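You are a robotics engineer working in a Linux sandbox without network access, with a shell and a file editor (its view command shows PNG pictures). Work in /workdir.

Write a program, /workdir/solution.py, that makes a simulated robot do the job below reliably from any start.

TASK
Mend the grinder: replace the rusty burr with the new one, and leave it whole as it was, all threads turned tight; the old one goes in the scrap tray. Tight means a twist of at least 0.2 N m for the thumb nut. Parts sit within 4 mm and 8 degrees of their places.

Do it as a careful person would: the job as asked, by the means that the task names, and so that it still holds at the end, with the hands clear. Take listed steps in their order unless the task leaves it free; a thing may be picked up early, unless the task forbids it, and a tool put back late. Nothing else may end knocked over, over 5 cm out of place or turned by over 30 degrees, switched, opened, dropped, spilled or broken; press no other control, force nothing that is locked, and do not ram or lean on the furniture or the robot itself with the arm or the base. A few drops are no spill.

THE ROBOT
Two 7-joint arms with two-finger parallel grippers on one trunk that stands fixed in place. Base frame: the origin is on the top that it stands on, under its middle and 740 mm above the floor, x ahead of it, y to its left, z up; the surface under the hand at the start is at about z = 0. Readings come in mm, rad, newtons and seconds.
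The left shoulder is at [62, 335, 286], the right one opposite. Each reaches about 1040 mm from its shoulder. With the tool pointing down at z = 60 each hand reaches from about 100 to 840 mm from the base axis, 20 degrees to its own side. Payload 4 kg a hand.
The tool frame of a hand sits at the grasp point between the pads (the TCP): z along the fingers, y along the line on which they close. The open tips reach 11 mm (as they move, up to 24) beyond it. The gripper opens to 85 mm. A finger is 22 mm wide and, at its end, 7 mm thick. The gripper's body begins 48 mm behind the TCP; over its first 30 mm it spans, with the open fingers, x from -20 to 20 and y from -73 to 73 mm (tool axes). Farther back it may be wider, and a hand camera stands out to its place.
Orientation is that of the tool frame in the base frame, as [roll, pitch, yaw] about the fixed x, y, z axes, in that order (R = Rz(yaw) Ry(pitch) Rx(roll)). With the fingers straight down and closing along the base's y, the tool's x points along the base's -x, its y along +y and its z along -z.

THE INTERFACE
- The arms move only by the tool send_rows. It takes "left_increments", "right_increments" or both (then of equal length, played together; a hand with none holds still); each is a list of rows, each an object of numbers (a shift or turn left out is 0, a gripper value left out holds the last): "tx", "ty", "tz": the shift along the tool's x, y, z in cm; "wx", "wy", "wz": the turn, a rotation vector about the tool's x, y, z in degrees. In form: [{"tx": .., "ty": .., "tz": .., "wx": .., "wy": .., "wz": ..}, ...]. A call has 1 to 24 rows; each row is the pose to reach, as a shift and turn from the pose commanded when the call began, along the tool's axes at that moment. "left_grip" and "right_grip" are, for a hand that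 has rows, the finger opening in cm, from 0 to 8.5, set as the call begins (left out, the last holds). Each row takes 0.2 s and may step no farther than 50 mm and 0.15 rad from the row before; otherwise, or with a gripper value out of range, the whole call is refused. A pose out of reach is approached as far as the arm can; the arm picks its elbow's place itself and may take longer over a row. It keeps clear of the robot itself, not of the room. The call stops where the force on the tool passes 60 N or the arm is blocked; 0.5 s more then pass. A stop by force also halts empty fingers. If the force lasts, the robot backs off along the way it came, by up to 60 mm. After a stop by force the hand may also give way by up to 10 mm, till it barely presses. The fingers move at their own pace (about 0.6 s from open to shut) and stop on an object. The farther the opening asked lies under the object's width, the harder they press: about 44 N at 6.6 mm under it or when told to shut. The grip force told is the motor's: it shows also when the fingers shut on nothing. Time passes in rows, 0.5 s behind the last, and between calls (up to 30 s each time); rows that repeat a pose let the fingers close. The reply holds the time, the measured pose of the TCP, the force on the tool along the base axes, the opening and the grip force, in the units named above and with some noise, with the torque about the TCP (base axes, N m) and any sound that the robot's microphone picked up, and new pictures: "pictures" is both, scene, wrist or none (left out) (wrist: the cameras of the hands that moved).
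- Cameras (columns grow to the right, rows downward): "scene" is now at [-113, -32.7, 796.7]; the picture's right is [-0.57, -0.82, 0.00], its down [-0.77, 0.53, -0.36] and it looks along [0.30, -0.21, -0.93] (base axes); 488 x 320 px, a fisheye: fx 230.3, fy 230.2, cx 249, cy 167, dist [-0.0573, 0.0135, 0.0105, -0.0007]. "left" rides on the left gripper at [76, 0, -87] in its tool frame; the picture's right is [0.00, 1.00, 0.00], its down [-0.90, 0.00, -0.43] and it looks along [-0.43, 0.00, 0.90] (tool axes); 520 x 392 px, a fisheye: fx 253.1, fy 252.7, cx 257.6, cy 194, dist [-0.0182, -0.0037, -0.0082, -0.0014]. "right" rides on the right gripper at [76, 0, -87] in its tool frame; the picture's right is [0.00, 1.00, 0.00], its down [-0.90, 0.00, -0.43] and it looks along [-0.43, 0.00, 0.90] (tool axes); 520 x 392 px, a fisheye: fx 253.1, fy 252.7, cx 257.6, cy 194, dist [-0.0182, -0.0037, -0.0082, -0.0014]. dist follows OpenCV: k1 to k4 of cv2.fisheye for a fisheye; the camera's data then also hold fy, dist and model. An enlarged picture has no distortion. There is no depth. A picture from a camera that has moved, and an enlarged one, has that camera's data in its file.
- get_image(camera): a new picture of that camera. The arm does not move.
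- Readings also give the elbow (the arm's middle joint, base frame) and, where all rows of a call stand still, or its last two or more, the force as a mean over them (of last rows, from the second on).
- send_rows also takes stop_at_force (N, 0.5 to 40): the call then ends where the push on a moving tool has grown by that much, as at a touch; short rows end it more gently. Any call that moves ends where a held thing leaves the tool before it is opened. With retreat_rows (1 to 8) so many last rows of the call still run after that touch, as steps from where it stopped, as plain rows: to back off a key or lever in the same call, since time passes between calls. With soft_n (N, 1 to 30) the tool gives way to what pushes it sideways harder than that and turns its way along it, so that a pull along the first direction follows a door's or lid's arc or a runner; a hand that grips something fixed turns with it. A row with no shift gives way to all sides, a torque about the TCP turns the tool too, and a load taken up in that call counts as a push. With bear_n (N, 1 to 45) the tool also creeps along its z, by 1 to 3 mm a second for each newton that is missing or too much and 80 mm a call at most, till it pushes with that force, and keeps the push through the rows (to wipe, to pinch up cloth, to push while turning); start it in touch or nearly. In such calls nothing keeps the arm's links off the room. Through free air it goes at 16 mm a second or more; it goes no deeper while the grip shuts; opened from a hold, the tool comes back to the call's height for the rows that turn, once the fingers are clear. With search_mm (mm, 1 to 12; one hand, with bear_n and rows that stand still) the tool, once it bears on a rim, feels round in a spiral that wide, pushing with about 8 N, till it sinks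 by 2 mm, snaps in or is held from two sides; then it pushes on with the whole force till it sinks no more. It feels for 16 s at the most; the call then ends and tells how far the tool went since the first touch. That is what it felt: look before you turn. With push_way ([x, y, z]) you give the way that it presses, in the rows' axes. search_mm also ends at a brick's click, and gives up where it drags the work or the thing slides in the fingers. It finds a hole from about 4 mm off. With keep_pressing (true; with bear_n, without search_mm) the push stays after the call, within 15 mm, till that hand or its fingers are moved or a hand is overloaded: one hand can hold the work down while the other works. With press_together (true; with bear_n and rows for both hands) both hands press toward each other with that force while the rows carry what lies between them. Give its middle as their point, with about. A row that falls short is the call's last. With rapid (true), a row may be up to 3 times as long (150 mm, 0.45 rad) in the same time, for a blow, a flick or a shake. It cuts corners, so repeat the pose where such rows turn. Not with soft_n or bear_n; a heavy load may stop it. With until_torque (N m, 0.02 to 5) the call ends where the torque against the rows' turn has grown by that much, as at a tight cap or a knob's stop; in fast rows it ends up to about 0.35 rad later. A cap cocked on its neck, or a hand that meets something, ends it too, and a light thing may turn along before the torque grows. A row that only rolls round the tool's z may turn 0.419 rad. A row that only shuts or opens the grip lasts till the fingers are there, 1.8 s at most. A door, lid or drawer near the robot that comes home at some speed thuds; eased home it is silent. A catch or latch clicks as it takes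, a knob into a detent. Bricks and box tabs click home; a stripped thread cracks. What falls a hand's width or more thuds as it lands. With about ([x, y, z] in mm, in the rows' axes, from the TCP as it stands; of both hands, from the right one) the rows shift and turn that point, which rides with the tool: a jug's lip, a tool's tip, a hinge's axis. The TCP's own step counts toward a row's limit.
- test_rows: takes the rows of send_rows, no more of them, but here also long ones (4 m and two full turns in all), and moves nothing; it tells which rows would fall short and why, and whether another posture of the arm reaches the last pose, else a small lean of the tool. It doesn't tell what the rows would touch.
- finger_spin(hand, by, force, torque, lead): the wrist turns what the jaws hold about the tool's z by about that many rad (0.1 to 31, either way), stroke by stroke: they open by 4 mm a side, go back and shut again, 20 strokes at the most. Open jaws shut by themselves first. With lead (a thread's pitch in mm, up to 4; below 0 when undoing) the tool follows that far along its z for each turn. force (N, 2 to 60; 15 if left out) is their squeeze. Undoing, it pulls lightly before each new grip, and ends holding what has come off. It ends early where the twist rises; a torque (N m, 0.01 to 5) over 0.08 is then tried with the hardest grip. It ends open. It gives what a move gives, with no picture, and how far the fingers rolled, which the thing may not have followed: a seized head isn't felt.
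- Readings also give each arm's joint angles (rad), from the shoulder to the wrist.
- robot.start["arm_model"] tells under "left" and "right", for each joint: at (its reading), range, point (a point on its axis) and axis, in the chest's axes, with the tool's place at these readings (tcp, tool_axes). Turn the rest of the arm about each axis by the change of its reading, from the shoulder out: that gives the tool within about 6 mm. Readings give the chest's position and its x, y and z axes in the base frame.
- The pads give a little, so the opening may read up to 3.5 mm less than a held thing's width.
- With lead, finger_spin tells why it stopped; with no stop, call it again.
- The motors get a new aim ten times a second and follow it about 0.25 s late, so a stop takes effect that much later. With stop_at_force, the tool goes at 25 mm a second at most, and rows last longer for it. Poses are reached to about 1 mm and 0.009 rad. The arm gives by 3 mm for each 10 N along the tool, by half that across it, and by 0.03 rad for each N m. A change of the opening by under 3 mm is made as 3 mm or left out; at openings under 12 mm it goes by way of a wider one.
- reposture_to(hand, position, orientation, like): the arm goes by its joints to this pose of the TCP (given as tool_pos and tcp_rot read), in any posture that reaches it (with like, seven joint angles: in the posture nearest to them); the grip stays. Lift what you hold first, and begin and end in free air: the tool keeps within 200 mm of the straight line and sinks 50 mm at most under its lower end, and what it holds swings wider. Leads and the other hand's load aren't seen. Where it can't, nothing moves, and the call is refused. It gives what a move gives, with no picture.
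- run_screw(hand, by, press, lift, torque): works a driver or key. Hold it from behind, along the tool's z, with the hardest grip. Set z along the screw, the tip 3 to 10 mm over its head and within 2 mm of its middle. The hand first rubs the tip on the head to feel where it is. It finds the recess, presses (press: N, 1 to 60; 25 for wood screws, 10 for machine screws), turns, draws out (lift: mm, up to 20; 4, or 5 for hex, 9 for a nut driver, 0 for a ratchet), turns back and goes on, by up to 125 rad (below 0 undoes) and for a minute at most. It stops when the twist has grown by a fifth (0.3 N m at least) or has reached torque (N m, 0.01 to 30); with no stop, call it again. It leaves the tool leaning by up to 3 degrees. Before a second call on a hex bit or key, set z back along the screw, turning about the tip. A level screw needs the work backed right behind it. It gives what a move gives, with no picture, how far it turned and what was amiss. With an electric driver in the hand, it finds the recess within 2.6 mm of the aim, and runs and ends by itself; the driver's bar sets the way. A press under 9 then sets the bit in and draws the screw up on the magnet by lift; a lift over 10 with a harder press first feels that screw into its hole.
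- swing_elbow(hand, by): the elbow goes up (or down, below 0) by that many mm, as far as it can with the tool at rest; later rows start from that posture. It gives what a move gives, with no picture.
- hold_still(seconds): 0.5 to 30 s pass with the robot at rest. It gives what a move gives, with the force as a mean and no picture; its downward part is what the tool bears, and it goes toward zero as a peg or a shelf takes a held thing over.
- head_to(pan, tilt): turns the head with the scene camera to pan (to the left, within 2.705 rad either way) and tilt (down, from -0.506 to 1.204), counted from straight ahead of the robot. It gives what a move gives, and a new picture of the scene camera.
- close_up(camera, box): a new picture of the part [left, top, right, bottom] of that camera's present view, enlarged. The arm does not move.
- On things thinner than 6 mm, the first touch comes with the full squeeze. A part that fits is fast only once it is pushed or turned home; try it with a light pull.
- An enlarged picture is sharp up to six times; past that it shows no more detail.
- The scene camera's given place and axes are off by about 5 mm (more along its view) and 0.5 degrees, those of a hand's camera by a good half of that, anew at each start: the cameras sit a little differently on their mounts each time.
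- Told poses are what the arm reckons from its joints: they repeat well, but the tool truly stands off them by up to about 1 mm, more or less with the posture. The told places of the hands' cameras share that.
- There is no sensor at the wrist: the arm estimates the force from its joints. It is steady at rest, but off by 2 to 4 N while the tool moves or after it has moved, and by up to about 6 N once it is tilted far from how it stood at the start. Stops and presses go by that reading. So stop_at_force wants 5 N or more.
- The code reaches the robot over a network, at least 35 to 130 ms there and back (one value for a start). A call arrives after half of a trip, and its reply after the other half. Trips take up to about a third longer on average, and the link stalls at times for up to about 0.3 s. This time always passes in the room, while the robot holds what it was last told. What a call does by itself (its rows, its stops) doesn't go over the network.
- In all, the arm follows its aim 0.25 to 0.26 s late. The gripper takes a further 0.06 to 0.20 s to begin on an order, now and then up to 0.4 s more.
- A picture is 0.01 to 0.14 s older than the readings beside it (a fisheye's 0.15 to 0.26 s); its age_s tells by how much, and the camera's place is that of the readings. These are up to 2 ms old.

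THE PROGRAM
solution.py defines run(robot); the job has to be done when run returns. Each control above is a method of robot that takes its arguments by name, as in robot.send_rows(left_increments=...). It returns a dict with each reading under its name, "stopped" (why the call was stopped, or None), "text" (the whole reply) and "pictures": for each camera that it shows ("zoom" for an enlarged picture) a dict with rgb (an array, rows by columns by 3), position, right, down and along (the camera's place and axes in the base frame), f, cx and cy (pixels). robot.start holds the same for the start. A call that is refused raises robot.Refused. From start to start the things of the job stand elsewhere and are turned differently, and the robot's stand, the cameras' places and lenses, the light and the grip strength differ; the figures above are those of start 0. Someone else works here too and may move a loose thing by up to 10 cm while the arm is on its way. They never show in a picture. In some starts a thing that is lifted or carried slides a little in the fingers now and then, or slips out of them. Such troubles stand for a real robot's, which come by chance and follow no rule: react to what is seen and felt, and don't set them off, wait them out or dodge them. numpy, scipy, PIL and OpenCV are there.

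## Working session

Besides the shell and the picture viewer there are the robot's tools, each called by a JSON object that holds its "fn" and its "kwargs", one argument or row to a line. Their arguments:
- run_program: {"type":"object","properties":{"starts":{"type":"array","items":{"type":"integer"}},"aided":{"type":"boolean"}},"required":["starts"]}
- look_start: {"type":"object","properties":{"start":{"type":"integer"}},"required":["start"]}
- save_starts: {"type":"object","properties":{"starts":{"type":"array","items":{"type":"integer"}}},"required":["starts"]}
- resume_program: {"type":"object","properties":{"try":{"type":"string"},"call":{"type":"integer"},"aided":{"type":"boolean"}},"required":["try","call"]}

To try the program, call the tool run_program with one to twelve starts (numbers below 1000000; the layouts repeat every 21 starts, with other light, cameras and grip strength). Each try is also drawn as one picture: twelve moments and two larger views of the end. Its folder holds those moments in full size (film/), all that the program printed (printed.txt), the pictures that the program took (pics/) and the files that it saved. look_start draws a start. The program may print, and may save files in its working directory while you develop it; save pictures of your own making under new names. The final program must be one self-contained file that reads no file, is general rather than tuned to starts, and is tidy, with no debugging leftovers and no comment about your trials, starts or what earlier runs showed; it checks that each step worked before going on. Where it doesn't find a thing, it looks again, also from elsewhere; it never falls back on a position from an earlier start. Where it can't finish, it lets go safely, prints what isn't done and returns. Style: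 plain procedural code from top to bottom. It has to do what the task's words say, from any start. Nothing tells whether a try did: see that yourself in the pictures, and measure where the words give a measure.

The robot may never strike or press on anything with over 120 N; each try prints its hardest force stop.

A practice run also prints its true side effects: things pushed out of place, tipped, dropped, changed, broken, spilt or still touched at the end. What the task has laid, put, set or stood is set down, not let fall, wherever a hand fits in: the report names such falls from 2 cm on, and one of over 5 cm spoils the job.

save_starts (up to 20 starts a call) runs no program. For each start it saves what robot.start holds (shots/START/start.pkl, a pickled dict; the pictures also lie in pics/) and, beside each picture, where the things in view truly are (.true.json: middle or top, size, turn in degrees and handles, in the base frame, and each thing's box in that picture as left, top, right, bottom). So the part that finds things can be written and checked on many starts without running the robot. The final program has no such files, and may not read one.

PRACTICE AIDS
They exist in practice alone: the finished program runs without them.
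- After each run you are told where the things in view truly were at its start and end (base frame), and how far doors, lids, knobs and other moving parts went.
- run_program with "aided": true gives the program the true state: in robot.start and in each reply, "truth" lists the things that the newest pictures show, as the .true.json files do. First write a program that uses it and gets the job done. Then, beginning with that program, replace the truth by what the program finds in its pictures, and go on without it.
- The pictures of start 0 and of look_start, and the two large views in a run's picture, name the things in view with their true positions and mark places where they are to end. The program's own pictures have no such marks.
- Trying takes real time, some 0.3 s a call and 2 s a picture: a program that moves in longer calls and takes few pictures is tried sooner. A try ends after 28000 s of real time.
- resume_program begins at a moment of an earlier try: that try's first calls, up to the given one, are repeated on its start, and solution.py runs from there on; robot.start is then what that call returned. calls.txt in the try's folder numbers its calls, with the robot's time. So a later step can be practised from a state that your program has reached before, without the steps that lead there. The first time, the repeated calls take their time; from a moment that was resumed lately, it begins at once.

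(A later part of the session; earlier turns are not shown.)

```bash
cd /workdir && wc -l src/*.py && cat src/a_geometry.py src/b_shapes.py
```

```text
   79 src/a_geometry.py
  117 src/b_shapes.py
  213 src/c_vision.py
  227 src/d_motion.py
  378 src/e_finding.py
  472 src/f_job.py
 1486 total
"""Replace the rusty burr of a hand coffee grinder with the new one.

Things are found by fitting the edges of simple solid models to camera pictures.
Poses are 4 x 4 matrices in the base frame; lengths are in mm and angles in degrees.
"""
from types import SimpleNamespace

import cv2
import numpy as np
from numpy.linalg import inv, norm
from scipy.spatial import ConvexHull
from scipy.spatial.transform import Rotation

S = SimpleNamespace()  # what is known of the robot and the table


# ---------------------------------------------------------------- poses

def shift(x=0.0, y=0.0, z=0.0):
    T = np.eye(4)
    T[:3, 3] = x, y, z
    return T


def turn(axis, degrees):
    T = np.eye(4)
    c, s = np.cos(np.radians(degrees)), np.sin(np.radians(degrees))
    i, j = {"x": (1, 2), "y": (2, 0), "z": (0, 1)}[axis]
    T[i, i], T[i, j], T[j, i], T[j, j] = c, -s, s, c
    return T


def nudge(step):
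    """The motion given by a shift and a rotation vector in radians."""
    T = shift(*step[:3])
    T[:3, :3] = Rotation.from_rotvec(step[3:]).as_matrix()
    return T


def apply(T, points):
    return np.asarray(points, float) @ T[:3, :3].T + T[:3, 3]


def unit(vectors):
    return vectors / np.maximum(norm(vectors, axis=-1, keepdims=True), 1e-9)


def wrap(degrees):
    return (degrees + 180) % 360 - 180


def heading(T):
    """The turn about the vertical, for things and for hands alike."""
    return np.degrees(np.arctan2(-T[0, 1], T[1, 1]))


def tilt(T):
    return np.degrees(np.arccos(np.clip(T[2, 2], -1, 1)))


def gap(A, B):
    """The distance and the angle between two poses."""
    cosine = (np.trace(A[:3, :3].T @ B[:3, :3]) - 1) / 2
    return norm(A[:3, 3] - B[:3, 3]), np.degrees(np.arccos(np.clip(cosine, -1, 1)))


def blend(A, B, share):
    between = Rotation.from_matrix(A[:3, :3].T @ B[:3, :3]).as_rotvec()
    return shift(*(B[:3, 3] - A[:3, 3]) * share) @ A @ nudge(np.r_[0, 0, 0, between * share])


def grid(*axes):
    return np.stack(np.meshgrid(*axes, indexing="ij"), -1).reshape(-1, len(axes))


def thinned(items, count):
    return items[np.linspace(0, len(items) - 1, min(count, len(items))).astype(int)]


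# ---------------------------------------------------------------- models of the things
# A solid is a convex stack of level polygons; a loop is one polygon on a face.

def lathe(profile, corners=32, x=0.0):
    angles = np.arange(corners) * 2 * np.pi / corners
    return np.array([[(x + r * np.cos(a), r * np.sin(a), z) for a in angles] for r, z in profile])


def prism(half, low, high):
    corners = list(half) + [(x, -y) for x, y in half[::-1]]
    return np.array([[(x, y, z) for x, y in corners] for z in (low, high)], float)


def block(x, y, low, high, cut=0.0):
    return prism([(x, y - cut), (x - cut, y), (cut - x, y), (-x, y - cut)] if cut else [(x, y), (-x, y)], low, high)


def circle(radius, z, x=0.0, facing=1):
    return lathe([(radius, z)], 48 if radius > 20 else 24, x)[0], facing


def walls(outer, thickness):
    """The hollow of a solid, as one slab for each of its sides."""
    inner = outer - thickness * unit(outer * [1, 1, 0])
    count = outer.shape[1]
    return [np.stack([outer[:, i], outer[:, (i + 1) % count], inner[:, (i + 1) % count], inner[:, i]], 1)
            for i in range(count)]


def faces(solid):
    """The bounding planes of a solid, and its edges as (start, end, normal, normal)."""
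    count = solid.shape[1]
    onward = np.roll(solid, -1, 1)
    sides = unit(np.cross(onward[1:] - solid[:-1], solid[1:] - onward[:-1]))
    normals = np.concatenate([np.tile([0, 0, -1], (1, count, 1)), sides, np.tile([0, 0, 1], (1, count, 1))])
    level = np.concatenate([solid, onward, normals[:-1], normals[1:]], 2)
    rising = np.concatenate([solid[:-1], solid[1:], sides, np.roll(sides, 1, 1)], 2)
    planes = np.dstack([sides, -(sides * solid[:-1]).sum(2)]).reshape(-1, 4)
    caps = [(0, 0, -1, solid[0, 0, 2]), (0, 0, 1, -solid[-1, 0, 2])]
    return np.vstack([planes, caps]), np.vstack([level.reshape(-1, 12), rising.reshape(-1, 12)])


def skin(solid, spacing):
    """Points spread evenly over a solid, each followed by its normal."""
    hull = ConvexHull(solid.reshape(-1, 3))
    a, b, c = hull.points[hull.simplices].transpose(1, 0, 2)
    areas = np.cumsum(norm(np.cross(b - a, c - a), axis=1)) / 2
    facet = np.searchsorted(areas, np.arange(0, areas[-1], spacing ** 2))
    u, v = np.random.default_rng(0).random((2, len(facet), 1))
    points = a[facet] + np.sqrt(u) * (b[facet] - a[facet] + v * (c[facet] - b[facet]))
    return np.hstack([points, hull.equations[facet, :3]])


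def shape(spacing, drawn, plain=(), loops=()):
    """A model from (solid, colour) pairs whose edges are drawn or plain, and from loops."""
    solids = list(drawn) + list(plain)
    edges = [faces(solid)[1] for solid, _ in drawn]
    edges += [np.hstack([loop, np.roll(loop, -1, 0), np.tile([0, 0, facing], (len(loop), 2))]) for loop, facing in loops]
    edges = np.vstack(edges)
    counts = np.ceil(norm(edges[:, 3:6] - edges[:, :3], axis=1) / spacing).astype(int)
    along = np.concatenate([(np.arange(count) + 0.5) / count for count in counts])[:, None]
    start, end, first, second = np.split(np.repeat(edges, counts, 0), 4, 1)
    bend = (first * second).sum(1)
    skins = [skin(solid, 2 * spacing) for solid, _ in solids]
    corners = np.vstack([solid.reshape(-1, 3) for solid, _ in solids])
    middle = (corners.min(0) + corners.max(0)) / 2
    return SimpleNamespace(
        points=start + (end - start) * along, tangents=unit(end - start), normals=np.stack([first, second]),
        sharp=(bend < 0.8) | (bend == 1), planes=[faces(solid)[0] for solid, _ in solids], skin=np.vstack(skins),
        colours=np.repeat([COLOURS.index(colour) for _, colour in solids], [len(points) for points in skins]),
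        corners=corners, middle=middle, radius=norm(corners - middle, axis=1).max())


def burr_shape(colour):
    cone, hub = lathe([(19.5, 0), (19.5, 5.6), (11, 21.2)], 24), lathe([(11, 21.2), (11, 48)])
    return shape(1.2, [(cone, colour), (hub, colour)], loops=[circle(5.6, 48), circle(5.6, 0, facing=-1)])


def body_shape():
    box = [block(65, 65, 0, 8), block(55, 55, 8, 78), block(63, 63, 78, 83.4)]
    posts = [lathe([(5.5, 84), (7.9, 143)], 24, x) for x in (-56, 56)]
    pins = [lathe([(3.5, 143), (3.5, 150), (2.25, 152)], 16, x) for x in (-56, 56)]
    shaft = [lathe([(5, 94), (5, 152)], 24), block(3.5, 3.5, 152, 160.7), lathe([(3.1, 160.7), (3.1, 174), (2.1, 176)], 16)]
    hopper = walls(lathe([(30, 94), (53, 123.7)], 16), 3) + [lathe([(30, 84), (30, 93.9)], 16)]
    drawn = [(solid, "brown") for solid in box] + [(solid, "dark") for solid in posts] + [(solid, "steel") for solid in pins + shaft]
    return shape(2.0, drawn, [(solid, "dark") for solid in hopper], [circle(53, 124), circle(26, 94)])


def tray_shape():
    rim = block(65, 50, 4, 25, 5)
    return shape(3.0, [], [(solid, "grey") for solid in walls(rim, 3) + [block(65, 50, 0, 4, 5)]],
                 [(rim[1], 1), (block(62, 47, 4, 25, 4)[1], 1)])


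def leaflet_shape():
    board = np.array([block(210, 3, z, z)[0] + [0, y, 0] for y, z in ((-90, 0), (45, 265))])
    stand = np.array([block(200, half, z, z)[0] + [0, y, 0] for half, y, z in ((88, 8, 0), (3, 45, 255))])
    return shape(6.0, [(board, "odd")], [(stand, "odd")])


COLOURS = ["dark", "grey", "steel", "brown", "red", "brass", "odd", "wood"]  # odd is anything but bare table; wood tells nothing
SHAPES = {
    "body": body_shape(),
    "old burr": burr_shape("brown"),
    "new burr": burr_shape("steel"),
    "bar": shape(1.5, [(block(66, 11, 0, 10, 5), "dark")],
                 loops=[circle(r, z, x, facing) for r, x in ((4.25, -56), (5.75, 0), (4.25, 56)) for z, facing in ((0, -1), (10, 1))]),
    "crank": shape(1.5, [(prism([(90, 6.9), (8, 10.95), (-6, 10.95), (-10.9, 6)], 0, 8.95), "red"),
                         (lathe([(5, 9), (11.8, 26), (12, 34), (6, 41)], 24, 83), "wood")],
                   loops=[(block(4.2, 4.2, z, z)[0], facing) for z, facing in ((0, -1), (9, 1))]),
    "nut": shape(1.0, [(lathe([(13, 0), (13, 15)], 12), "brass"), (lathe([(11, 15), (9, 20), (4, 22.3), (0.1, 23)], 24), "brass")],
                 loops=[circle(3, 0, facing=-1)]),
    "tray": tray_shape(),
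    "leaflet": leaflet_shape(),
}
```

```bash
cd /workdir && cat src/c_vision.py
```

```text
# ---------------------------------------------------------------- seeing

def camera_pose(picture):
    T = shift(*picture["position"])
    T[:3, :3] = Rotation.from_matrix(np.column_stack([picture[axis] for axis in ("right", "down", "along")])).as_matrix()
    return T


def tints(rgb):
    """Redness and yellowness of each pixel, whatever its brightness."""
    logs = np.log(rgb + np.float32(6))
    return logs[..., :2] - logs[..., 1:]


def table_tint(picture):
    tint = tints(cv2.blur(picture["rgb"], (3, 3)).astype(np.float32)).reshape(-1, 2)
    return np.median(tint[(tint > (0.08, 0.15)).all(1) & (tint < (0.36, 0.65)).all(1)], 0)


def make_view(picture, camera):
    view = SimpleNamespace(eye=camera_pose(picture) @ S.mount[camera], camera=camera, focal=picture["f"],
                           centre=np.array([picture["cx"], picture["cy"]]) - 0.5, size=np.array(picture["rgb"].shape[1::-1]),
                           image=cv2.GaussianBlur(picture["rgb"].astype(np.float32), (0, 0), 1.0), fingers=[])
    if camera in HANDS:
        view.fingers = [(tool(camera), [faces(block(*size[:2], -size[2], size[2]) + centre)[0]
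                                        for centre, size in hand_boxes(opening(camera))[:5]])]
    red, yellow = (tints(view.image) - S.table_tint[camera]).transpose(2, 0, 1)
    light = view.image[..., 1]
    grey = (red < -0.07) & (yellow < -0.14)
    view.colours = np.array([
        grey & (light < 150),
        grey & (light > 50),
        (red < 0.15) & (yellow < 0.1) & (red + yellow < -0.1),
        (red > 0.13) & (red < 0.75) & (yellow > -0.25) & (yellow < 0.4),
        (red > 0.1) & (yellow < red / 2 - 0.28),
        (yellow > 0.3) & (red < yellow),
        (abs(red) > 0.12) | (abs(yellow) > 0.17) | (light < 0.75 * cv2.medianBlur(light.astype(np.uint8), 51)),
    ], np.float32)
    return view


def project(view, points):
    local = apply(inv(view.eye), points)
    return local[..., :2] / np.maximum(local[..., 2:], 1) * view.focal + view.centre


def pixel_size(view, point):
    return apply(inv(view.eye), point)[2] / view.focal


def middle(name, T=None):
    return apply(S.pose[name] if T is None else T, SHAPES[name].middle)


def members(name, T):
    """A thing at the pose T, together with the parts that sit on it."""
    riders = S.seated if name == "body" else {}
    return {name: T, **{part: T @ seat for part, seat in riders.items()}}


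def in_sight(points, view, things):
    """Which points lie in the picture, with neither the fingers nor one of the things in front of them."""
    pixels = project(view, points)
    seen = ((pixels > 3) & (pixels < view.size - 4)).all(1)
    rays = unit(view.eye[:3, 3] - points)
    blockers = list(view.fingers)
    for name, T in things.items():
        if len(points) and norm(np.cross(middle(name, T) - points, rays), axis=1).min() < SHAPES[name].radius:
            blockers.append((T, SHAPES[name].planes))
    for T, solids in blockers:
        local, eye = apply(inv(T), points + 0.3 * rays), apply(inv(T), view.eye[:3, 3])
        for planes in solids:
            index = np.flatnonzero(seen)
            near, far = local[index] @ planes[:, :3].T + planes[:, 3] + 0.03, planes[:, :3] @ eye + planes[:, 3]
            crossing = near / (near - far + 1e-12)
            through = np.where(near > 0, crossing, 0).max(1) < np.where(far > 0, crossing, 1).min(1)
            seen[index[through & ~((near > 0) & (far > 0)).any(1)]] = False
    return seen


def outline(group, view, count):
    """Points on the visible edges, each followed by the edge's direction."""
    found = []
    for name, T in group.items():
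        model = SHAPES[name]
        first, second = (model.normals * (apply(inv(T), view.eye[:3, 3]) - model.points)).sum(2) > 0
        shown = (first != second) | (first & model.sharp)
        found.append(np.hstack([apply(T, model.points[shown]), model.tangents[shown] @ T[:3, :3].T]))
    found = thinned(np.vstack(found), count)
    return found[in_sight(found[:, :3], view, {**S.pose, **group})]


def surface(group, view, count):
    """Points on the visible faces, each followed by its colour."""
    found = []
    for name, T in group.items():
        model = SHAPES[name]
        shown = (model.skin[:, 3:] * unit(apply(inv(T), view.eye[:3, 3]) - model.skin[:, :3])).sum(1) > 0.35
        shown &= model.colours != COLOURS.index("wood")
        found.append(np.column_stack([apply(T, model.skin[shown, :3]), model.colours[shown]]))
    found = thinned(np.vstack(found), count)
    return found[in_sight(found[:, :3], view, {**S.pose, **group})]


def probe(view, edges, reach):
    """Scan the picture across each model edge: the way across, and the offsets and weights of the edges met."""
    points, tangents = edges[:, :3], edges[:, 3:]
    across = unit(np.cross(tangents, points - view.eye[:3, 3]))
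    along = unit(np.cross(across, points - view.eye[:3, 3]))
    pixel = pixel_size(view, points.mean(0))
    offsets = np.arange(-int(reach / pixel) - 4, int(reach / pixel) + 5) * pixel
    lines = points[:, None] + offsets[:, None] * across[:, None]
    scans = [cv2.remap(view.image, project(view, lines + side * pixel * along[:, None]).astype(np.float32), None,
                       cv2.INTER_LINEAR, borderMode=cv2.BORDER_REPLICATE) for side in (-1, 1)]
    scan = (scans[0] + scans[1]) / 2
    slope = norm(scan[:, 2:] - scan[:, :-2], axis=2)
    before, here, after = slope[:, :-2], slope[:, 1:-1], slope[:, 2:]
    peak = (here >= before) & (here > after)
    offsets = offsets[2:-2] + pixel * peak * (after - before) / np.maximum(4 * here - 2 * before - 2 * after, 1e-6)
    contrast = np.maximum(here - 1.5 * norm(scans[1] - scans[0], axis=2)[:, 2:-2], 0) / (norm(scan[:, 2:-2], axis=2) + 50)
    return across, offsets, peak * contrast ** 2 / (contrast ** 2 + 0.04 ** 2), pixel


def fit(name, T, views, slack, reach=4.0, axes=np.eye(4), calibrate=False):
    """Move a model until its edges lie on those of the pictures.

    slack tells how freely it may shift along and turn about the given axes.
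    With calibrate, the place of the camera on its hand is corrected too.
    """
    spread = np.r_[slack[:3], np.radians(slack[3:]), np.array([2, 2, 2, 0.005, 0.005, 0.005]) * (1 if calibrate else 1e-4)]
    total = np.zeros(12)
    for blur in np.geomspace(reach / 2, 0.12, 6):
        frame = shift(*middle(name, T) - axes[:3, 3]) @ axes
        scans = []
        for view in views:
            edges = outline(members(name, T), view, 700)
            if len(edges) > 10:
                across, offsets, weights, pixel = probe(view, edges, 3 * blur + 0.3)
                levers = [np.hstack([across @ F[:3, :3], np.cross(edges[:, :3] - F[:3, 3], across) @ F[:3, :3]]) for F in (frame, view.eye)]
                scans.append((np.hstack([levers[0], -levers[1]]), offsets, weights, max(blur, 0.7 * pixel)))
        step = np.zeros(12)
        for _ in range(8):
            matrix, vector = np.diag(spread ** -2), -total / spread ** 2
            for levers, offsets, weights, width in scans:
                pulls = weights * np.exp(-0.5 * ((offsets - (levers @ step)[:, None]) / width) ** 2)
                support = pulls.sum(1) + 1e-9
                trust = support / (support + 0.3) / (2 * width) ** 2
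                matrix += levers.T @ (levers * trust[:, None])
                vector += levers.T @ (trust * (pulls * offsets).sum(1) / support)
            step = np.linalg.solve(matrix, vector)
        total += step
        T = frame @ nudge(step[:6]) @ inv(frame) @ T
        if calibrate:
            S.mount[views[0].camera] = S.mount[views[0].camera] @ nudge(step[6:])
            for view in views:
                view.eye = view.eye @ nudge(step[6:])
    return T


def agreement(name, T, views):
    """The shares of a model's edges and of its faces that the pictures bear out."""
    met, coloured = [], []
    group = members(name, T)
    for view in views:
        edges, patches = outline(group, view, 700), surface(group, view, 400)
        if len(edges) > 30 and len(patches) > 10:
            _, offsets, weights, pixel = probe(view, edges, 1.5)
            met.extend((weights * np.exp(-0.5 * (offsets / max(0.45, 1.2 * pixel)) ** 2)).max(1))
            u, v = np.round(project(view, patches[:, :3])).astype(int).T
            coloured.extend(view.colours[patches[:, 3].astype(int), v, u])
    return (np.mean(met), np.mean(coloured)) if met else (0.0, 0.0)


def quality(name, T, views):
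    edges, colour = agreement(name, T, views)
    return edges * min(1.0, colour / (0.22 if name == "new burr" else 0.35))


def edge_maps(view, pixels):
    """For eight directions, how strong an edge runs that way within so many pixels."""
    image = cv2.GaussianBlur(view.image, (0, 0), max(0.3, pixels / 5))
    scale = max(1.0, pixels / 4) / (norm(image, axis=2) + 50)
    dx, dy = cv2.Sobel(image, -1, 1, 0) / 4, cv2.Sobel(image, -1, 0, 1) / 4
    disc = cv2.getStructuringElement(cv2.MORPH_ELLIPSE, (2 * int(pixels) + 1,) * 2)
    maps = []
    for angle in np.arange(8) * np.pi / 8:
        c, s = np.float32([np.cos(angle), np.sin(angle)])
        contrast = np.maximum(norm(dy * c - dx * s, axis=2) - 2 * norm(dx * c + dy * s, axis=2), 0) * scale
        maps.append(cv2.GaussianBlur(cv2.dilate(contrast ** 2 / (contrast ** 2 + 0.05 ** 2), disc), (0, 0), max(0.5, pixels / 2)))
    return np.array(maps)


def best_guesses(name, poses, offsets, views, tolerance, count):
    """Try each pose at each offset against the pictures, and give the best of them; each pose may have its own offsets."""
    offsets = np.broadcast_to(offsets, (len(poses), *np.shape(offsets)[-2:]))
    scores = np.zeros(offsets.shape[:2])
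    for view in views:
        maps = edge_maps(view, max(1.0, tolerance / pixel_size(view, middle(name, poses[0]))))
        framed = np.pad(np.concatenate([maps, 0.4 * view.colours]), ((0, 0), (1, 1), (1, 1)))
        for score, T, shifts in zip(scores, poses, offsets):
            group = members(name, T)
            edges, patches = outline(group, view, 200), surface(group, view, 80)
            du, dv = (project(view, edges[:, :3] + edges[:, 3:]) - project(view, edges[:, :3])).T
            ways = np.round(np.arctan2(dv, du) * 8 / np.pi) % 8
            for points, layers in ((edges, ways), (patches, 8 + patches[:, 3])):
                local, moves = apply(inv(view.eye), points[:, :3]), shifts @ view.eye[:3, :3]
                x, y, z = np.float32(local.T[:, None]) + np.float32(moves.T[:, :, None])
                u, v = (np.clip(side * (view.focal / z) + float(centre + 1.5), 0, size + 1).astype(int)
                        for side, centre, size in zip((x, y), view.centre, view.size.tolist()))
                score += framed[layers.astype(int), v, u].sum(1) / (len(points) + 10)
    return [shift(*offsets[i, scores[i].argmax()]) @ poses[i] for i in np.argsort(-scores.max(1))[:count]]
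```

```bash
cd /workdir && cat src/d_motion.py src/e_finding.py
```

```text
# ---------------------------------------------------------------- moving

HANDS = ("right", "left")
SHOULDER = {"left": np.array([62, 335]), "right": np.array([62, -335])}
POSTS = np.array([(0, 0), (60, 330), (60, -330)])  # where the robot's trunk and arms stand on the table
SENSE = {"left": -1, "right": 1}  # of the first and last joints, against a turn about the vertical
TWIST = 155  # how far the hand may be turned from the arm's own direction
LEAN = 50  # and how far it may lean
TIP = 23.7  # from the tool's centre point to the finger tips, when they hold a part
SPARE = 13  # how much wider than a part the fingers open
TOUCH = 9  # newtons that count as a touch


def hand_pose(position, yaw, lean=0.0):
    """Fingers down, with the camera on the side that yaw points to; lean raises the camera."""
    return shift(*position) @ turn("z", yaw) @ turn("x", 180) @ turn("y", lean)


def hand_yaw(T):
    return wrap(heading(T) + 180)


def hand_lean(T):
    return 180 - tilt(T)


def tool(hand):
    T = shift(*S.now[hand + "_tool_pos"])
    T[:3, :3] = Rotation.from_euler("xyz", S.now[hand + "_tcp_rot"]).as_matrix()
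    return T


def opening(hand):
    return S.now[hand + "_gripper_width"]


def hand_boxes(width):
    """Pads, fingers, palm, camera and wrist, as centres and half sizes in the tool's frame."""
    tip = np.interp(width, [25, 45, 65, 85], [TIP, 21.5, 17.5, 11])
    return np.array([((0, side * (width / 2 + 3.7), tip - 19), (11.2, 3.7, 19)) for side in (1, -1)]
                    + [((0, side * (width / 2 + 11), tip - 48), (13.5, 10, 32)) for side in (1, -1)]
                    + [((0, 0, -64), (22, 73, 16)), ((62, 0, -95), (38, 35, 25)), ((0, 0, -220), (48, 48, 140))])


def cloud(*ignored):
    """Points all over the known things."""
    return np.vstack([np.zeros((0, 3))] + [apply(T, np.vstack([SHAPES[name].skin[:, :3], SHAPES[name].points[::3]]))
                                           for name, T in S.pose.items() if name not in ignored])


def obstacles(*ignored):
    """The known things, the robot's own parts and the bounds of the table."""
    return np.vstack([cloud(*ignored)] + S.fixtures)


def clearance(T, width, points, load=None):
    """The room left round the hand at T, and round its load, beyond a margin for each piece."""
    boxes, margins = hand_boxes(width), [0.5, 0.5, 2, 2, 8, 10, 15]
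    if load is not None:
        boxes, margins = np.vstack([boxes, [[(load.max(0) + load.min(0)) / 2, np.ptp(load, axis=0) / 2]]]), margins + [0]
    local = apply(inv(T), points[norm(points - apply(T, [0, 0, -130]), axis=1) < 300])
    room = [min(norm(np.maximum(abs(local - centre) - size, 0), axis=1).min(initial=100), apply(T, centre)[2] - abs(T[2, :3]) @ size)
            for centre, size in boxes]
    return min(np.subtract(room, margins))


def rows_to(poses):
    rows = []
    for T in poses:
        step = inv(S.aim) @ T
        values = [*step[:3, 3] / 10, *Rotation.from_matrix(step[:3, :3]).as_rotvec(degrees=True)]
        rows.append(dict(zip(("tx", "ty", "tz", "wx", "wy", "wz"), map(float, values))))
    return {S.hand + "_increments": rows}


def note(reply):
    """Keep the newest readings, and follow the held part or notice that it is gone."""
    S.now, S.in_reach = reply, {}
    if S.held:
        S.pose[S.held] = tool(S.hand) @ S.in_hand
        if opening(S.hand) < S.held_width - 4:
            lose(S.held)


def lose(name):
    S.last_seen[name] = S.pose.pop(name)
    S.seated.pop(name, None)
    if S.held == name:
        S.held = None


def send(poses, **options):
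    """Go through the poses; False where the hand was stopped or fell short."""
    for first in range(0, len(poses), 24):
        batch = poses[first:first + 24]
        note(S.robot.send_rows(**rows_to(batch), **options))
        if S.now["stopped"] or gap(batch[-1], tool(S.hand))[0] > 8:
            S.aim = tool(S.hand)
            return False
        S.aim = batch[-1]
    return True


def paced(corners, stride, swing=7.0):
    """Even steps along a line of poses, without its first."""
    cost = np.cumsum([0] + [max(d / stride, a / swing) + 1e-6 for d, a in map(gap, corners, corners[1:])])
    marks = np.interp(np.linspace(0, cost[-1], int(np.ceil(cost[-1])) + 1)[1:], cost, np.arange(len(corners)))
    starts = np.minimum(marks.astype(int), len(corners) - 2)
    return [blend(corners[i], corners[i + 1], mark - i) for i, mark in zip(starts, marks)]


def move(T, stride=20.0):
    return send(paced([S.aim, T], stride) + [T])


def feel(T, stride=2.0, force=TOUCH):
    """Go slowly toward T, and stop at a touch."""
    return send(paced([S.aim, T], stride), stop_at_force=force)


def grip(width):
    send([S.aim], **{S.hand + "_grip": width / 10})


def raised(T, by):
    return shift(z=by) @ T


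def polar(position):
    x, y = position[:2] - SHOULDER[S.hand]
    return np.hypot(x, y), np.degrees(np.arctan2(y, x))


def twist(T):
    return wrap(hand_yaw(T) - polar(T[:3, 3])[1])


def twisted(position, angle, lean=0.0):
    return hand_pose(position, polar(np.asarray(position))[1] + angle, lean)


def wrist(T):
    return apply(T, (0, 0, -309))


def cramped(T):
    """How much too near the shoulder the hand is at T; the elbow would have to give way sideways."""
    return max(0, np.interp(wrist(T)[2], [330, 420, 490], [275, 245, 190]) - polar(wrist(T))[0])


def within_reach(T):
    """T, moved toward the shoulder or away from it as far as its height demands."""
    radius, azimuth = polar(T[:3, 3])
    excess = max(0, radius - np.interp(T[2, 3], [100, 230, 330, 430], [715, 675, 625, 540]))
    return shift(*apply(turn("z", azimuth), [cramped(T) - excess, 0, 0])) @ T


def sweep(T, z):
    """The way to T on a level: round the shoulder, which keeps the wrist in its range, and with the fingers straight down."""
    roll = np.degrees(S.now[S.hand + "_joint angles"][6]) * SENSE[S.hand]
    start = (*polar(S.aim[:3, 3]), roll + wrap(twist(S.aim) - roll))
    end = (*polar(T[:3, 3]), twist(T))
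    level = [shift(*SHOULDER[S.hand], z) @ turn("z", azimuth) @ hand_pose((radius, 0, 0), angle)
             for radius, azimuth, angle in np.linspace(start, end, 17)]
    up, down = (raised(P, max(0, min(z, 200) - P[2, 3])) for P in (S.aim, T))
    return [within_reach(P) for P in [up] + level + [down]]


def reachable(T):
    """Whether the arm can come down on T from above, with some lean to spare."""
    if abs(twist(T)) > TWIST or hand_lean(T) > LEAN or cramped(T) > 20:
        return False
    key = tuple(np.round(T[:3] / (0.2, 0.2, 0.2, 15)).ravel())
    if key not in S.in_reach:
        way = sweep(T, max(230, T[2, 3]))[2::2] + [T, blend(hand_pose(T[:3, 3], hand_yaw(T)), T, 1.2)]
        try:
            S.in_reach[key] = "every row is in reach" in S.robot.test_rows(**rows_to(way))["text"]
        except S.robot.Refused:
            S.in_reach[key] = False
    return S.in_reach[key]


def raise_elbow():
    """Put the elbow upright, clear of the walls, if it has crept sideways or the wrist is bent to its end."""
    radius, azimuth = polar(np.array(S.now[S.hand + "_elbow"]))
    aside = radius * np.sin(np.radians(azimuth - polar(wrist(S.aim))[1]))
    if abs(aside) > 90 or abs(S.now[S.hand + "_joint angles"][5]) > 1.95:
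        note(S.robot.swing_elbow(hand=S.hand, by=300))


def travel(T):
    """Go up, over whatever stands in the way, and down to T."""
    raise_elbow()
    points = obstacles(S.held)
    load = apply(S.in_hand, SHAPES[S.held].corners) if S.held else None
    level = max(S.aim[2, 3], T[2, 3])
    for z in np.arange(level, max(level, 420) + 1, 25):
        way = sweep(T, z)
        if all(clearance(P, opening(S.hand), points, load) > 10 for P in way if P[2, 3] > z - 1):
            break
    arrived = send(paced([S.aim] + way + [T], 30.0) + [T])
    raise_elbow()
    return arrived


def unwind():
    """Bring the arm in line with the hand if its first joint has crept round."""
    raise_elbow()
    azimuth, angle = polar(S.aim[:3, 3])[1], np.clip(twist(S.aim), -120, 120)
    posture = np.radians([SENSE[S.hand] * azimuth, 0, 0, 90, 0, 90, SENSE[S.hand] * angle])
    if abs(S.now[S.hand + "_joint angles"][0] - posture[0]) < 1.0:
        return
    T = twisted(apply(shift(*SHOULDER[S.hand]) @ turn("z", azimuth), [320, 0, 400]), angle)
    travel(T)
    try:
        note(S.robot.reposture_to(hand=S.hand, position=T[:3, 3].tolist(), like=posture.tolist(),
                                  orientation=Rotation.from_matrix(T[:3, :3]).as_euler("xyz").tolist()))
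        S.aim = tool(S.hand)
    except S.robot.Refused:
        print("The arm keeps its posture.")


def park():
    """Take the hand out of the head camera's view of the table."""
    travel(hand_pose([*SHOULDER[S.hand] + (280, 0), 420], 0))


# ---------------------------------------------------------------- finding things

AREA = np.array([(0, -420), (760, 700)])  # the part of the table that is searched
SHAFT_TIP = 176
SYMMETRY = {"nut": 30, "old burr": 10, "new burr": 10, "bar": 180, "body": 180, "tray": 180, "crank": 360}
TELLTALE = {"nut": "brass", "old burr": "brown", "new burr": "odd", "bar": "dark", "body": "brown", "tray": "grey", "crank": "red"}
GOOD = {"nut": 0.5, "old burr": 0.37, "new burr": 0.37, "bar": 0.5, "body": 0.4, "tray": 0.4, "crank": 0.42, "leaflet": 0.55}
FALLEN = {  # the other ways in which a part may come to rest
    "nut": [turn("y", 90) @ turn("z", 15), turn("y", 122), turn("y", 153)],
    "old burr": [turn("y", 101), turn("y", 180)],
    "new burr": [turn("y", 101), turn("y", 180)],
    "bar": [turn("x", 90), turn("y", 15)],
    "crank": [turn("x", 80) @ turn("z", -3), turn("x", -80) @ turn("z", 3), turn("y", 200), turn("y", 15), turn("y", -15)],
}
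SIDES = ((-100, -70), (0, 30, -30), (100, 70))  # twists of the hand for views from three sides
ON_TABLE = (10, 10, 0.02, 0.01, 0.01, 10)  # how freely a fit may shift (mm) and turn (degrees)
ON_SHAFT = (0.3, 0.3, 4, 1, 1, 10)
IN_HAND = (6, 0.3, 6, 0.5, 10, 0.5)
LOOSE = (10, 10, 3, 8, 8, 10)
FROM_AFAR = (20, 20, 6, 0.3, 0.3, 10)


def look(camera, point, radius):
    """An enlarged picture of the ball round a point."""
    lens = S.lens[camera]
    eye = tool(camera) @ S.on_hand[camera] if camera in HANDS else camera_pose(lens)
    x, y, z = apply(inv(eye), point)
    off_axis = np.hypot(x, y) + 1e-9
    centre = np.array([x, y]) / off_axis * np.arctan2(off_axis, z) * lens["f"] + (lens["cx"], lens["cy"])
    half = np.clip(np.arcsin(min(radius / norm([x, y, z]), 1)) * lens["f"], 20, 160)
    size = np.array(lens["rgb"].shape[1::-1])
    centre = np.clip(centre, half, size - half)
    box = [int(value) for value in (*centre - half, *centre + half)]
    return make_view(S.robot.close_up(camera=camera, box=box)["pictures"]["zoom"], camera)


def resting(name, R, place, level=0.0):
    """A thing turned by R, with its middle over a place and its lowest point on a level."""
    x, y, _ = middle(name, R)
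    return shift(place[0] - x, place[1] - y, level - underside(name, R)) @ R


def spun(name, T, angle):
    """The pose turned about the vertical through the thing's middle."""
    centre = middle(name, T)
    return shift(*centre) @ turn("z", angle) @ shift(*-centre) @ T


def twin(name, T, like):
    """Of the poses that look the same as T, the one nearest to another."""
    twins = [T @ turn("z", angle) for angle in range(0, 360, SYMMETRY[name])]
    return min(twins, key=lambda P: gap(P, like)[1])


def underside(name, T):
    return apply(T, SHAPES[name].corners)[:, 2].min()


def above_body(height):
    return apply(S.pose["body"], [0, 0, height])


def on_table(places, margin=0.0):
    """Which places lie on the tabletop, this far from its edges and from the robot's posts."""
    flat = np.asarray(places)[..., :2]
    inside = (flat @ S.table[:, :2].T + S.table[:, 2] < -margin).all(-1)
    return inside & (norm(flat[..., None, :] - POSTS, axis=-1) > 60 + margin).all(-1)


def in_tray(point):
    return "tray" in S.pose and (abs(apply(inv(S.pose["tray"]), point)[:2]) < (60, 45)).all()


def floor_under(name, point):
    return 4.0 if name in FALLEN and in_tray(point) else 0.0


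def levelled(name, T):
    """A pose that is nearly upright on the table or in the tray, made exactly so."""
    if tilt(T) > 5 or T[2, 3] > 25:
        return T
    return resting(name, turn("z", heading(T)), middle(name, T), floor_under(name, middle(name, T)))


def on_shaft(name, T):
    return name in FALLEN and "body" in S.pose and tilt(T) < 25 and 85 < T[2, 3] < SHAFT_TIP - 2 \
        and norm(T[:2, 3] - S.pose["body"][:2, 3]) < 3


def slack_of(name, T, camera):
    if on_shaft(name, T):
        return ON_SHAFT
    if tilt(T) > 1 or T[2, 3] > 25:
        return LOOSE
    return ON_TABLE if camera in S.calibrated else FROM_AFAR


def keep(name, T):
    """Take T as the place of a thing; the grinder takes its parts along."""
    S.seated.pop(name, None)
    S.pose.update(members(name, T))
    if on_shaft(name, T):
        S.seated[name] = inv(S.pose["body"]) @ T


def doubt(name, T, views):
    """How much speaks against a fallen part at T: being sunk into something, or mostly hidden where it isn't expected."""
    if name not in S.last_seen or name == S.held or on_shaft(name, T) or views[0].camera not in S.calibrated:
        return 0.0
    local = apply(inv(T), cloud(name, "leaflet"))
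    depths = [-(local @ planes[:, :3].T + planes[:, 3]).max(1).min() for planes in SHAPES[name].planes]
    sunk = max(0, max(*depths, -underside(name, T)) - 2.5) / 10
    if name in S.pose and norm(middle(name, T) - middle(name)) < 3:
        return sunk
    others = {other: P for other, P in S.pose.items() if other != name}
    shown = max(in_sight(apply(T, thinned(SHAPES[name].skin[:, :3], 100)), view, others).mean() for view in views)
    return sunk + max(0, 0.6 - shown)


def best_fit(name, guesses, views, reach, slack=None, axes=np.eye(4)):
    """The best of the fits from several guesses, and its mark."""
    fits = [fit(name, T, views, slack or slack_of(name, T, views[0].camera), reach, axes) for T in guesses]
    marks = [quality(name, T, views) - doubt(name, T, views) for T in fits]
    return fits[int(np.argmax(marks))], max(marks)


def resting_guesses(name, views, place):
    """Likely poses round a place, for each way that the thing may rest there."""
    step, guesses = 1.5 + SHAPES[name].radius / 25, []
    span = np.arange(-11, 12) * step
    for R in [np.eye(4)] + (FALLEN[name] if name in S.last_seen else []):
        angles = range(0, 360 if name == "body" or tilt(R) else SYMMETRY[name], 10)
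        poses = [resting(name, turn("z", angle) @ R, place, floor_under(name, place)) for angle in angles]
        guesses += best_guesses(name, poses, grid(span, span, [0]), views, 0.7 * step, 2 if tilt(R) else 4)
    return guesses


def see(name):
    """Measure a thing from where the hand stands, near its supposed place; False if it isn't there."""
    T, camera = S.pose[name], S.hand
    if name in S.seated:
        T = shift(*S.pose["body"][:2, 3], T[2, 3]) @ turn("z", heading(T))
        views = [look(camera, middle(name), SHAPES[name].radius + 15)]
        offsets = grid([0], [0], np.arange(-10, 25, 2))
    else:
        T = levelled(name, T)
        views = [look(camera, middle(name), SHAPES[name].radius + 35)]
        offsets = grid(np.arange(-33, 34, 3), np.arange(-33, 34, 3), [0])
    if name == "body":
        views.append(look(camera, apply(T, [0, 0, 130]), 65))
    span = min(20, SYMMETRY[name] // 2) if tilt(T) < 20 else 30
    poses = [spun(name, T, angle) for angle in np.arange(-span, span + 1, 5)]
    guesses = best_guesses(name, poses, offsets, views[:1], 2.0, 2)
    if tilt(T) > 5 and underside(name, T) < 10:
        guesses += resting_guesses(name, views, middle(name))
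    found, mark = best_fit(name, [S.pose[name] if name in S.seated else T] + guesses, views, 3.0)
    if mark > GOOD[name]:
        keep(name, twin(name, levelled(name, found) if tilt(T) > 5 else found, T))
    return mark > GOOD[name]


def see_held():
    """Measure how the part sits in the fingers; False if it can't be made out."""
    name, hand = S.held, tool(S.hand)
    views = [look(S.hand, middle(name), SHAPES[name].radius + 14)]
    pads = hand @ shift(z=TIP - 5)
    poses = [pads @ turn("y", angle) @ inv(pads) @ S.pose[name] for angle in range(-40, 41, 8)]
    offsets = grid(np.arange(-12, 13, 2), [0], np.arange(-8, 15, 2)) @ hand[:3, :3].T
    guesses = best_guesses(name, poses, offsets, views, 1.3, 3)
    slack = IN_HAND[:5] + (10,) if name == "nut" else IN_HAND
    found, mark = best_fit(name, [S.pose[name]] + guesses, views, 2.5, slack, hand)
    if mark > GOOD[name]:
        S.pose[name], S.in_hand = found, inv(hand) @ found
    return mark > GOOD[name]


def go_to_view(point, height, twists):
    """Bring the hand's camera over a point, at the first of the twists that is free and in reach."""
    unwind()
    points, outward = obstacles(S.held), unit(np.subtract(point[:2], SHOULDER[S.hand]))
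    for aside, extra, lean in ((0, 0, 0), (0, 80, 0), (-70, 0, 0), (0, 0, -30), (110, 80, 0), (-170, 0, 30)):
        for angle in twists:
            T = twisted([*point[:2] + aside * outward, point[2] + height + extra], angle, lean)
            if clearance(T, 85, points) > 10 and reachable(T):
                return travel(T)
    return False


def see_from_above(name):
    top = apply(S.pose[name], SHAPES[name].corners)[:, 2].max()
    twists = sorted(range(-120, 121, 40), key=lambda angle: abs(angle - twist(S.aim)))
    return go_to_view([*middle(name)[:2], top], 100, twists) and see(name)


def blobs(name, view, count):
    """Places on the table where the picture shows a patch of the thing's size and colour."""
    model, colour, step = SHAPES[name], COLOURS.index(TELLTALE[name]), 4
    likeness = view.colours[colour].copy()
    known = [apply(T, SHAPES[other].corners) for other, T in S.pose.items() if other not in members(name, np.eye(4))
             and (other != "tray" or TELLTALE[name] in ("odd", "dark"))]
    for T, _ in view.fingers:
        known += [apply(T, centre + grid(*np.outer(size, (-1, 1)))) for centre, size in hand_boxes(opening(view.camera))[:5]]
    for corners in known:
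        hull = cv2.convexHull(np.clip(project(view, corners), -2000, 2000).astype(np.int32))
        cv2.fillConvexPoly(likeness, hull, 0)
        cv2.polylines(likeness, [hull], True, 0, 7)
    xs, ys = (np.arange(low, high, step) for low, high in AREA.T)
    places = grid(xs, ys, [min(model.middle[2], 45)]).reshape(len(xs), len(ys), 3)
    from_above = cv2.remap(likeness, project(view, places).astype(np.float32), None, cv2.INTER_LINEAR)
    width = np.sort(np.ptp(model.corners, axis=0))[1] / step
    response = cv2.GaussianBlur(from_above, (0, 0), width / 3) - 1.4 * cv2.GaussianBlur(from_above, (0, 0), 0.7 * width)
    response[~on_table(places)] = 0
    found = []
    while len(found) < count and response.max() > 0.04:
        found.append(places[np.unravel_index(response.argmax(), response.shape)])
        response[norm(places - found[-1], axis=2) < model.radius + 10] = 0
    return found


def spot_in(name, camera, wide):
    """Look closer at each likely patch of a wide picture, and give the poses that fit, the best first."""
    radius, found = SHAPES[name].radius, []
    places = blobs(name, wide, 4)
    if name in S.last_seen and "tray" in S.pose:
        places += [apply(S.pose["tray"], (x, 0, 10)) for x in (-25, 25)]
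    for place in places:
        views = [look(camera, place, 1.4 * radius + 20)]
        T, mark = best_fit(name, resting_guesses(name, views, place), views, 3 + radius / 12)
        if mark > 0.7 * GOOD[name] and on_table(middle(name, T)):
            found.append((levelled(name, T), mark))
            if mark > GOOD[name] + 0.15:
                break
    return [T for T, _ in sorted(found, key=lambda pair: -pair[1])]


def overview():
    park()
    note(S.robot.head_to(pan=0.0, tilt=1.1))
    S.lens["scene"] = S.now["pictures"]["scene"]
    return look("scene", [330, 0, 0], 480)


def find_table(wide):
    """Outline the tabletop; whatever lies beyond it counts as a wall."""
    covered = wide.colours[[COLOURS.index("odd"), COLOURS.index("steel")]].max(0)
    bare = cv2.morphologyEx(1 - covered, cv2.MORPH_OPEN, np.ones((7, 7)))
    _, labels, stats, _ = cv2.connectedComponentsWithStats(bare.astype(np.uint8))
    pixels = np.argwhere(labels == 1 + stats[1:, cv2.CC_STAT_AREA].argmax())[:, ::-1]
    rays = np.column_stack([(pixels - wide.centre) / wide.focal, np.ones(len(pixels))]) @ wide.eye[:3, :3].T
    hull = ConvexHull(wide.eye[:2, 3] - rays[:, :2] * wide.eye[2, 3] / rays[:, 2:])
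    S.table = hull.equations
    for a, b in hull.points[hull.simplices]:
        S.fixtures.append(np.array([(*spot, z) for spot in np.linspace(a, b, int(norm(b - a) / 20) + 2) for z in range(0, 500, 25)]))


def find_leaflet(wide):
    """The leaflet stands with its face to the robot; it only has to be kept clear of."""
    places = grid(*(np.arange(low + 90, high, 130) for low, high in AREA.T))
    poses = [resting("leaflet", turn("z", angle), place) for place in places[places[:, 0] > 200] for angle in range(0, 360, 8)]
    poses = [T for T in poses if unit(T[:2, 3] - wide.eye[:2, 3]) @ T[:2, 1] > 0.2]
    span = np.arange(-65, 66, 10)
    T, mark = best_fit("leaflet", best_guesses("leaflet", poses, grid(span, span, [0]), [wide], 9, 6), [wide], 25)
    if mark > GOOD["leaflet"]:
        keep("leaflet", levelled("leaflet", T))


def wide_views(near):
    """Wide pictures of the table: round a place, from the head, then all over."""
    stops = [(near, (0, 60, -60)), None, (near, (120, 80)), (near, (-120, -80))]
    stops += [(place, (0, 90, -90)) for place in grid((220, 500), (300, 30, -240, 570))]
    for stop in stops:
        if stop is None:
            yield "scene", overview()
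        elif go_to_view([*stop[0][:2], 0], 340, stop[1]):
            yield S.hand, look(S.hand, [*stop[0][:2], 0], 400)


def search(name):
    """Find a thing that isn't where it was."""
    before = S.pose.get(name, S.last_seen.get(name))
    if name in FALLEN and name in S.pose:
        lose(name)
    if not S.held:
        note(S.robot.hold_still(seconds=1.0))
        grip(85)
    near = (350, 0) if before is None else middle(name, before)[:2]
    by_grinder = name in S.last_seen and norm(near - S.pose["body"][:2, 3]) < 150
    if by_grinder:
        locate("body")
        if search_shaft(name, [look(S.hand, above_body(150), SHAPES[name].radius + 55)]):
            return
    for count, (camera, wide) in enumerate(wide_views(near)):
        for T in spot_in(name, camera, wide):
            keep(name, T if before is None else twin(name, T, before))
            if see_from_above(name):
                return
            if name in FALLEN:
                del S.pose[name]
        if count == 0 and by_grinder:
            views = [look(S.hand, above_body(125), SHAPES[name].radius + 60)
                     for twists in SIDES if go_to_view(above_body(110), 175, twists)]
            if views and (search_shaft(name, views) or search_grinder(name, views)):
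                return
    raise RuntimeError(f"the {name} could not be found")


def search_shaft(name, views):
    """Look for a part on the shaft, however high and however turned."""
    seat = S.pose["body"] @ S.seat[name]
    dips = (0, 8, -8, 16, -16) if name in ("bar", "crank") else (0,)
    poses = [seat @ turn("z", angle) @ turn("y", dip) for angle, dip in grid(range(0, SYMMETRY[name], 5), dips)]
    guesses = best_guesses(name, poses, grid([0], [0], np.arange(0, SHAFT_TIP - 2 - seat[2, 3], 2)), views, 1.5, 3)
    T, mark = best_fit(name, guesses, views, 3.0)
    if mark > GOOD[name]:
        keep(name, T)
    return mark > GOOD[name]


def any_way(name):
    """Turns that cover all the ways in which a part may lie on something uneven."""
    if name in ("bar", "crank"):
        angles = grid(range(0, SYMMETRY[name], 10), range(-45, 46, 15), range(0, SYMMETRY[name], 45))
    else:
        angles = [(way, dip, 0) for dip in range(0, 181, 18) for way in np.arange(0, 360, 18 / max(np.sin(np.radians(dip)), 0.05))]
    return [turn("z", way) @ turn("y", dip) @ turn("x", roll) for way, dip, roll in angles]


def landings(name, poses, places):
    """For each pose, the offsets that move it by the places and lower it till it touches the grinder."""
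    points, corner = cloud(name, *(("bar", "crank") if name == "nut" else ())), S.pose["body"][:2, 3] - 200
    cells = ((points[:, :2] - corner) / 2).astype(int)
    near = ((cells >= 0) & (cells < 200)).all(1)
    relief = np.zeros((200, 200), np.float32)
    np.maximum.at(relief, tuple(cells[near].T), points[near, 2])
    relief = cv2.morphologyEx(relief, cv2.MORPH_CLOSE, np.ones((5, 5)))
    for T in poses:
        skin = apply(T, thinned(SHAPES[name].skin[:, :3], 120))
        i, j = ((skin[:, :2] + places[:, None] - corner) / 2).astype(int).transpose(2, 0, 1)
        yield np.column_stack([places, (relief[i, j] - skin[:, 2]).max(1) - 1])


def search_grinder(name, views):
    """Look for a part that lies on the grinder in whatever way."""
    step = 3 + SHAPES[name].radius / 30
    places = grid(*[np.arange(-75, 76, step)] * 2)
    poses = [shift(*above_body(200) - middle(name, R)) @ R for R in any_way(name)]
    offsets = list(landings(name, poses, places[norm(places, axis=1) < 80]))
    guesses = best_guesses(name, poses, offsets, views, 0.7 * step, 12)
    if SYMMETRY[name] < 90:
        poses = [shift(*middle(name, guesses[0]) - middle(name, T)) @ T for T in poses]
        guesses += best_guesses(name, poses, grid(*[np.arange(-7.5, 8, 1.5)] * 3), views, 1.0, 20)
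    T, mark = best_fit(name, guesses, views, 4.0, (10, 10, 10, 15, 15, 15))
    if mark > 0.85 * GOOD[name]:
        keep(name, T)
    return mark > 0.85 * GOOD[name]


def locate(name):
    if name not in S.pose or not see_from_above(name):
        search(name)


def calibrate():
    """Find from three sides how the camera truly sits on the hand, and how the crank sits on the grinder."""
    views = []
    for twists in SIDES:
        if go_to_view(above_body(SHAFT_TIP), 80, twists) and see("body"):
            views += [look(S.hand, above_body(z), radius) for z, radius in ((90, 125), (150, 50))]
    if len(views) < 6:
        return False
    T = resting("body", turn("z", heading(S.pose["body"])), above_body(130))
    T = fit("body", T, views, ON_TABLE, 6.0, calibrate=True)
    T = fit("body", T, views, ON_TABLE, 1.5, calibrate=True)
    if min(quality("body", T, [view]) for view in views[::2]) < GOOD["body"]:
        return False
    keep("body", T)
    S.calibrated.add(S.hand)
    return search_shaft("crank", views[::2])
```

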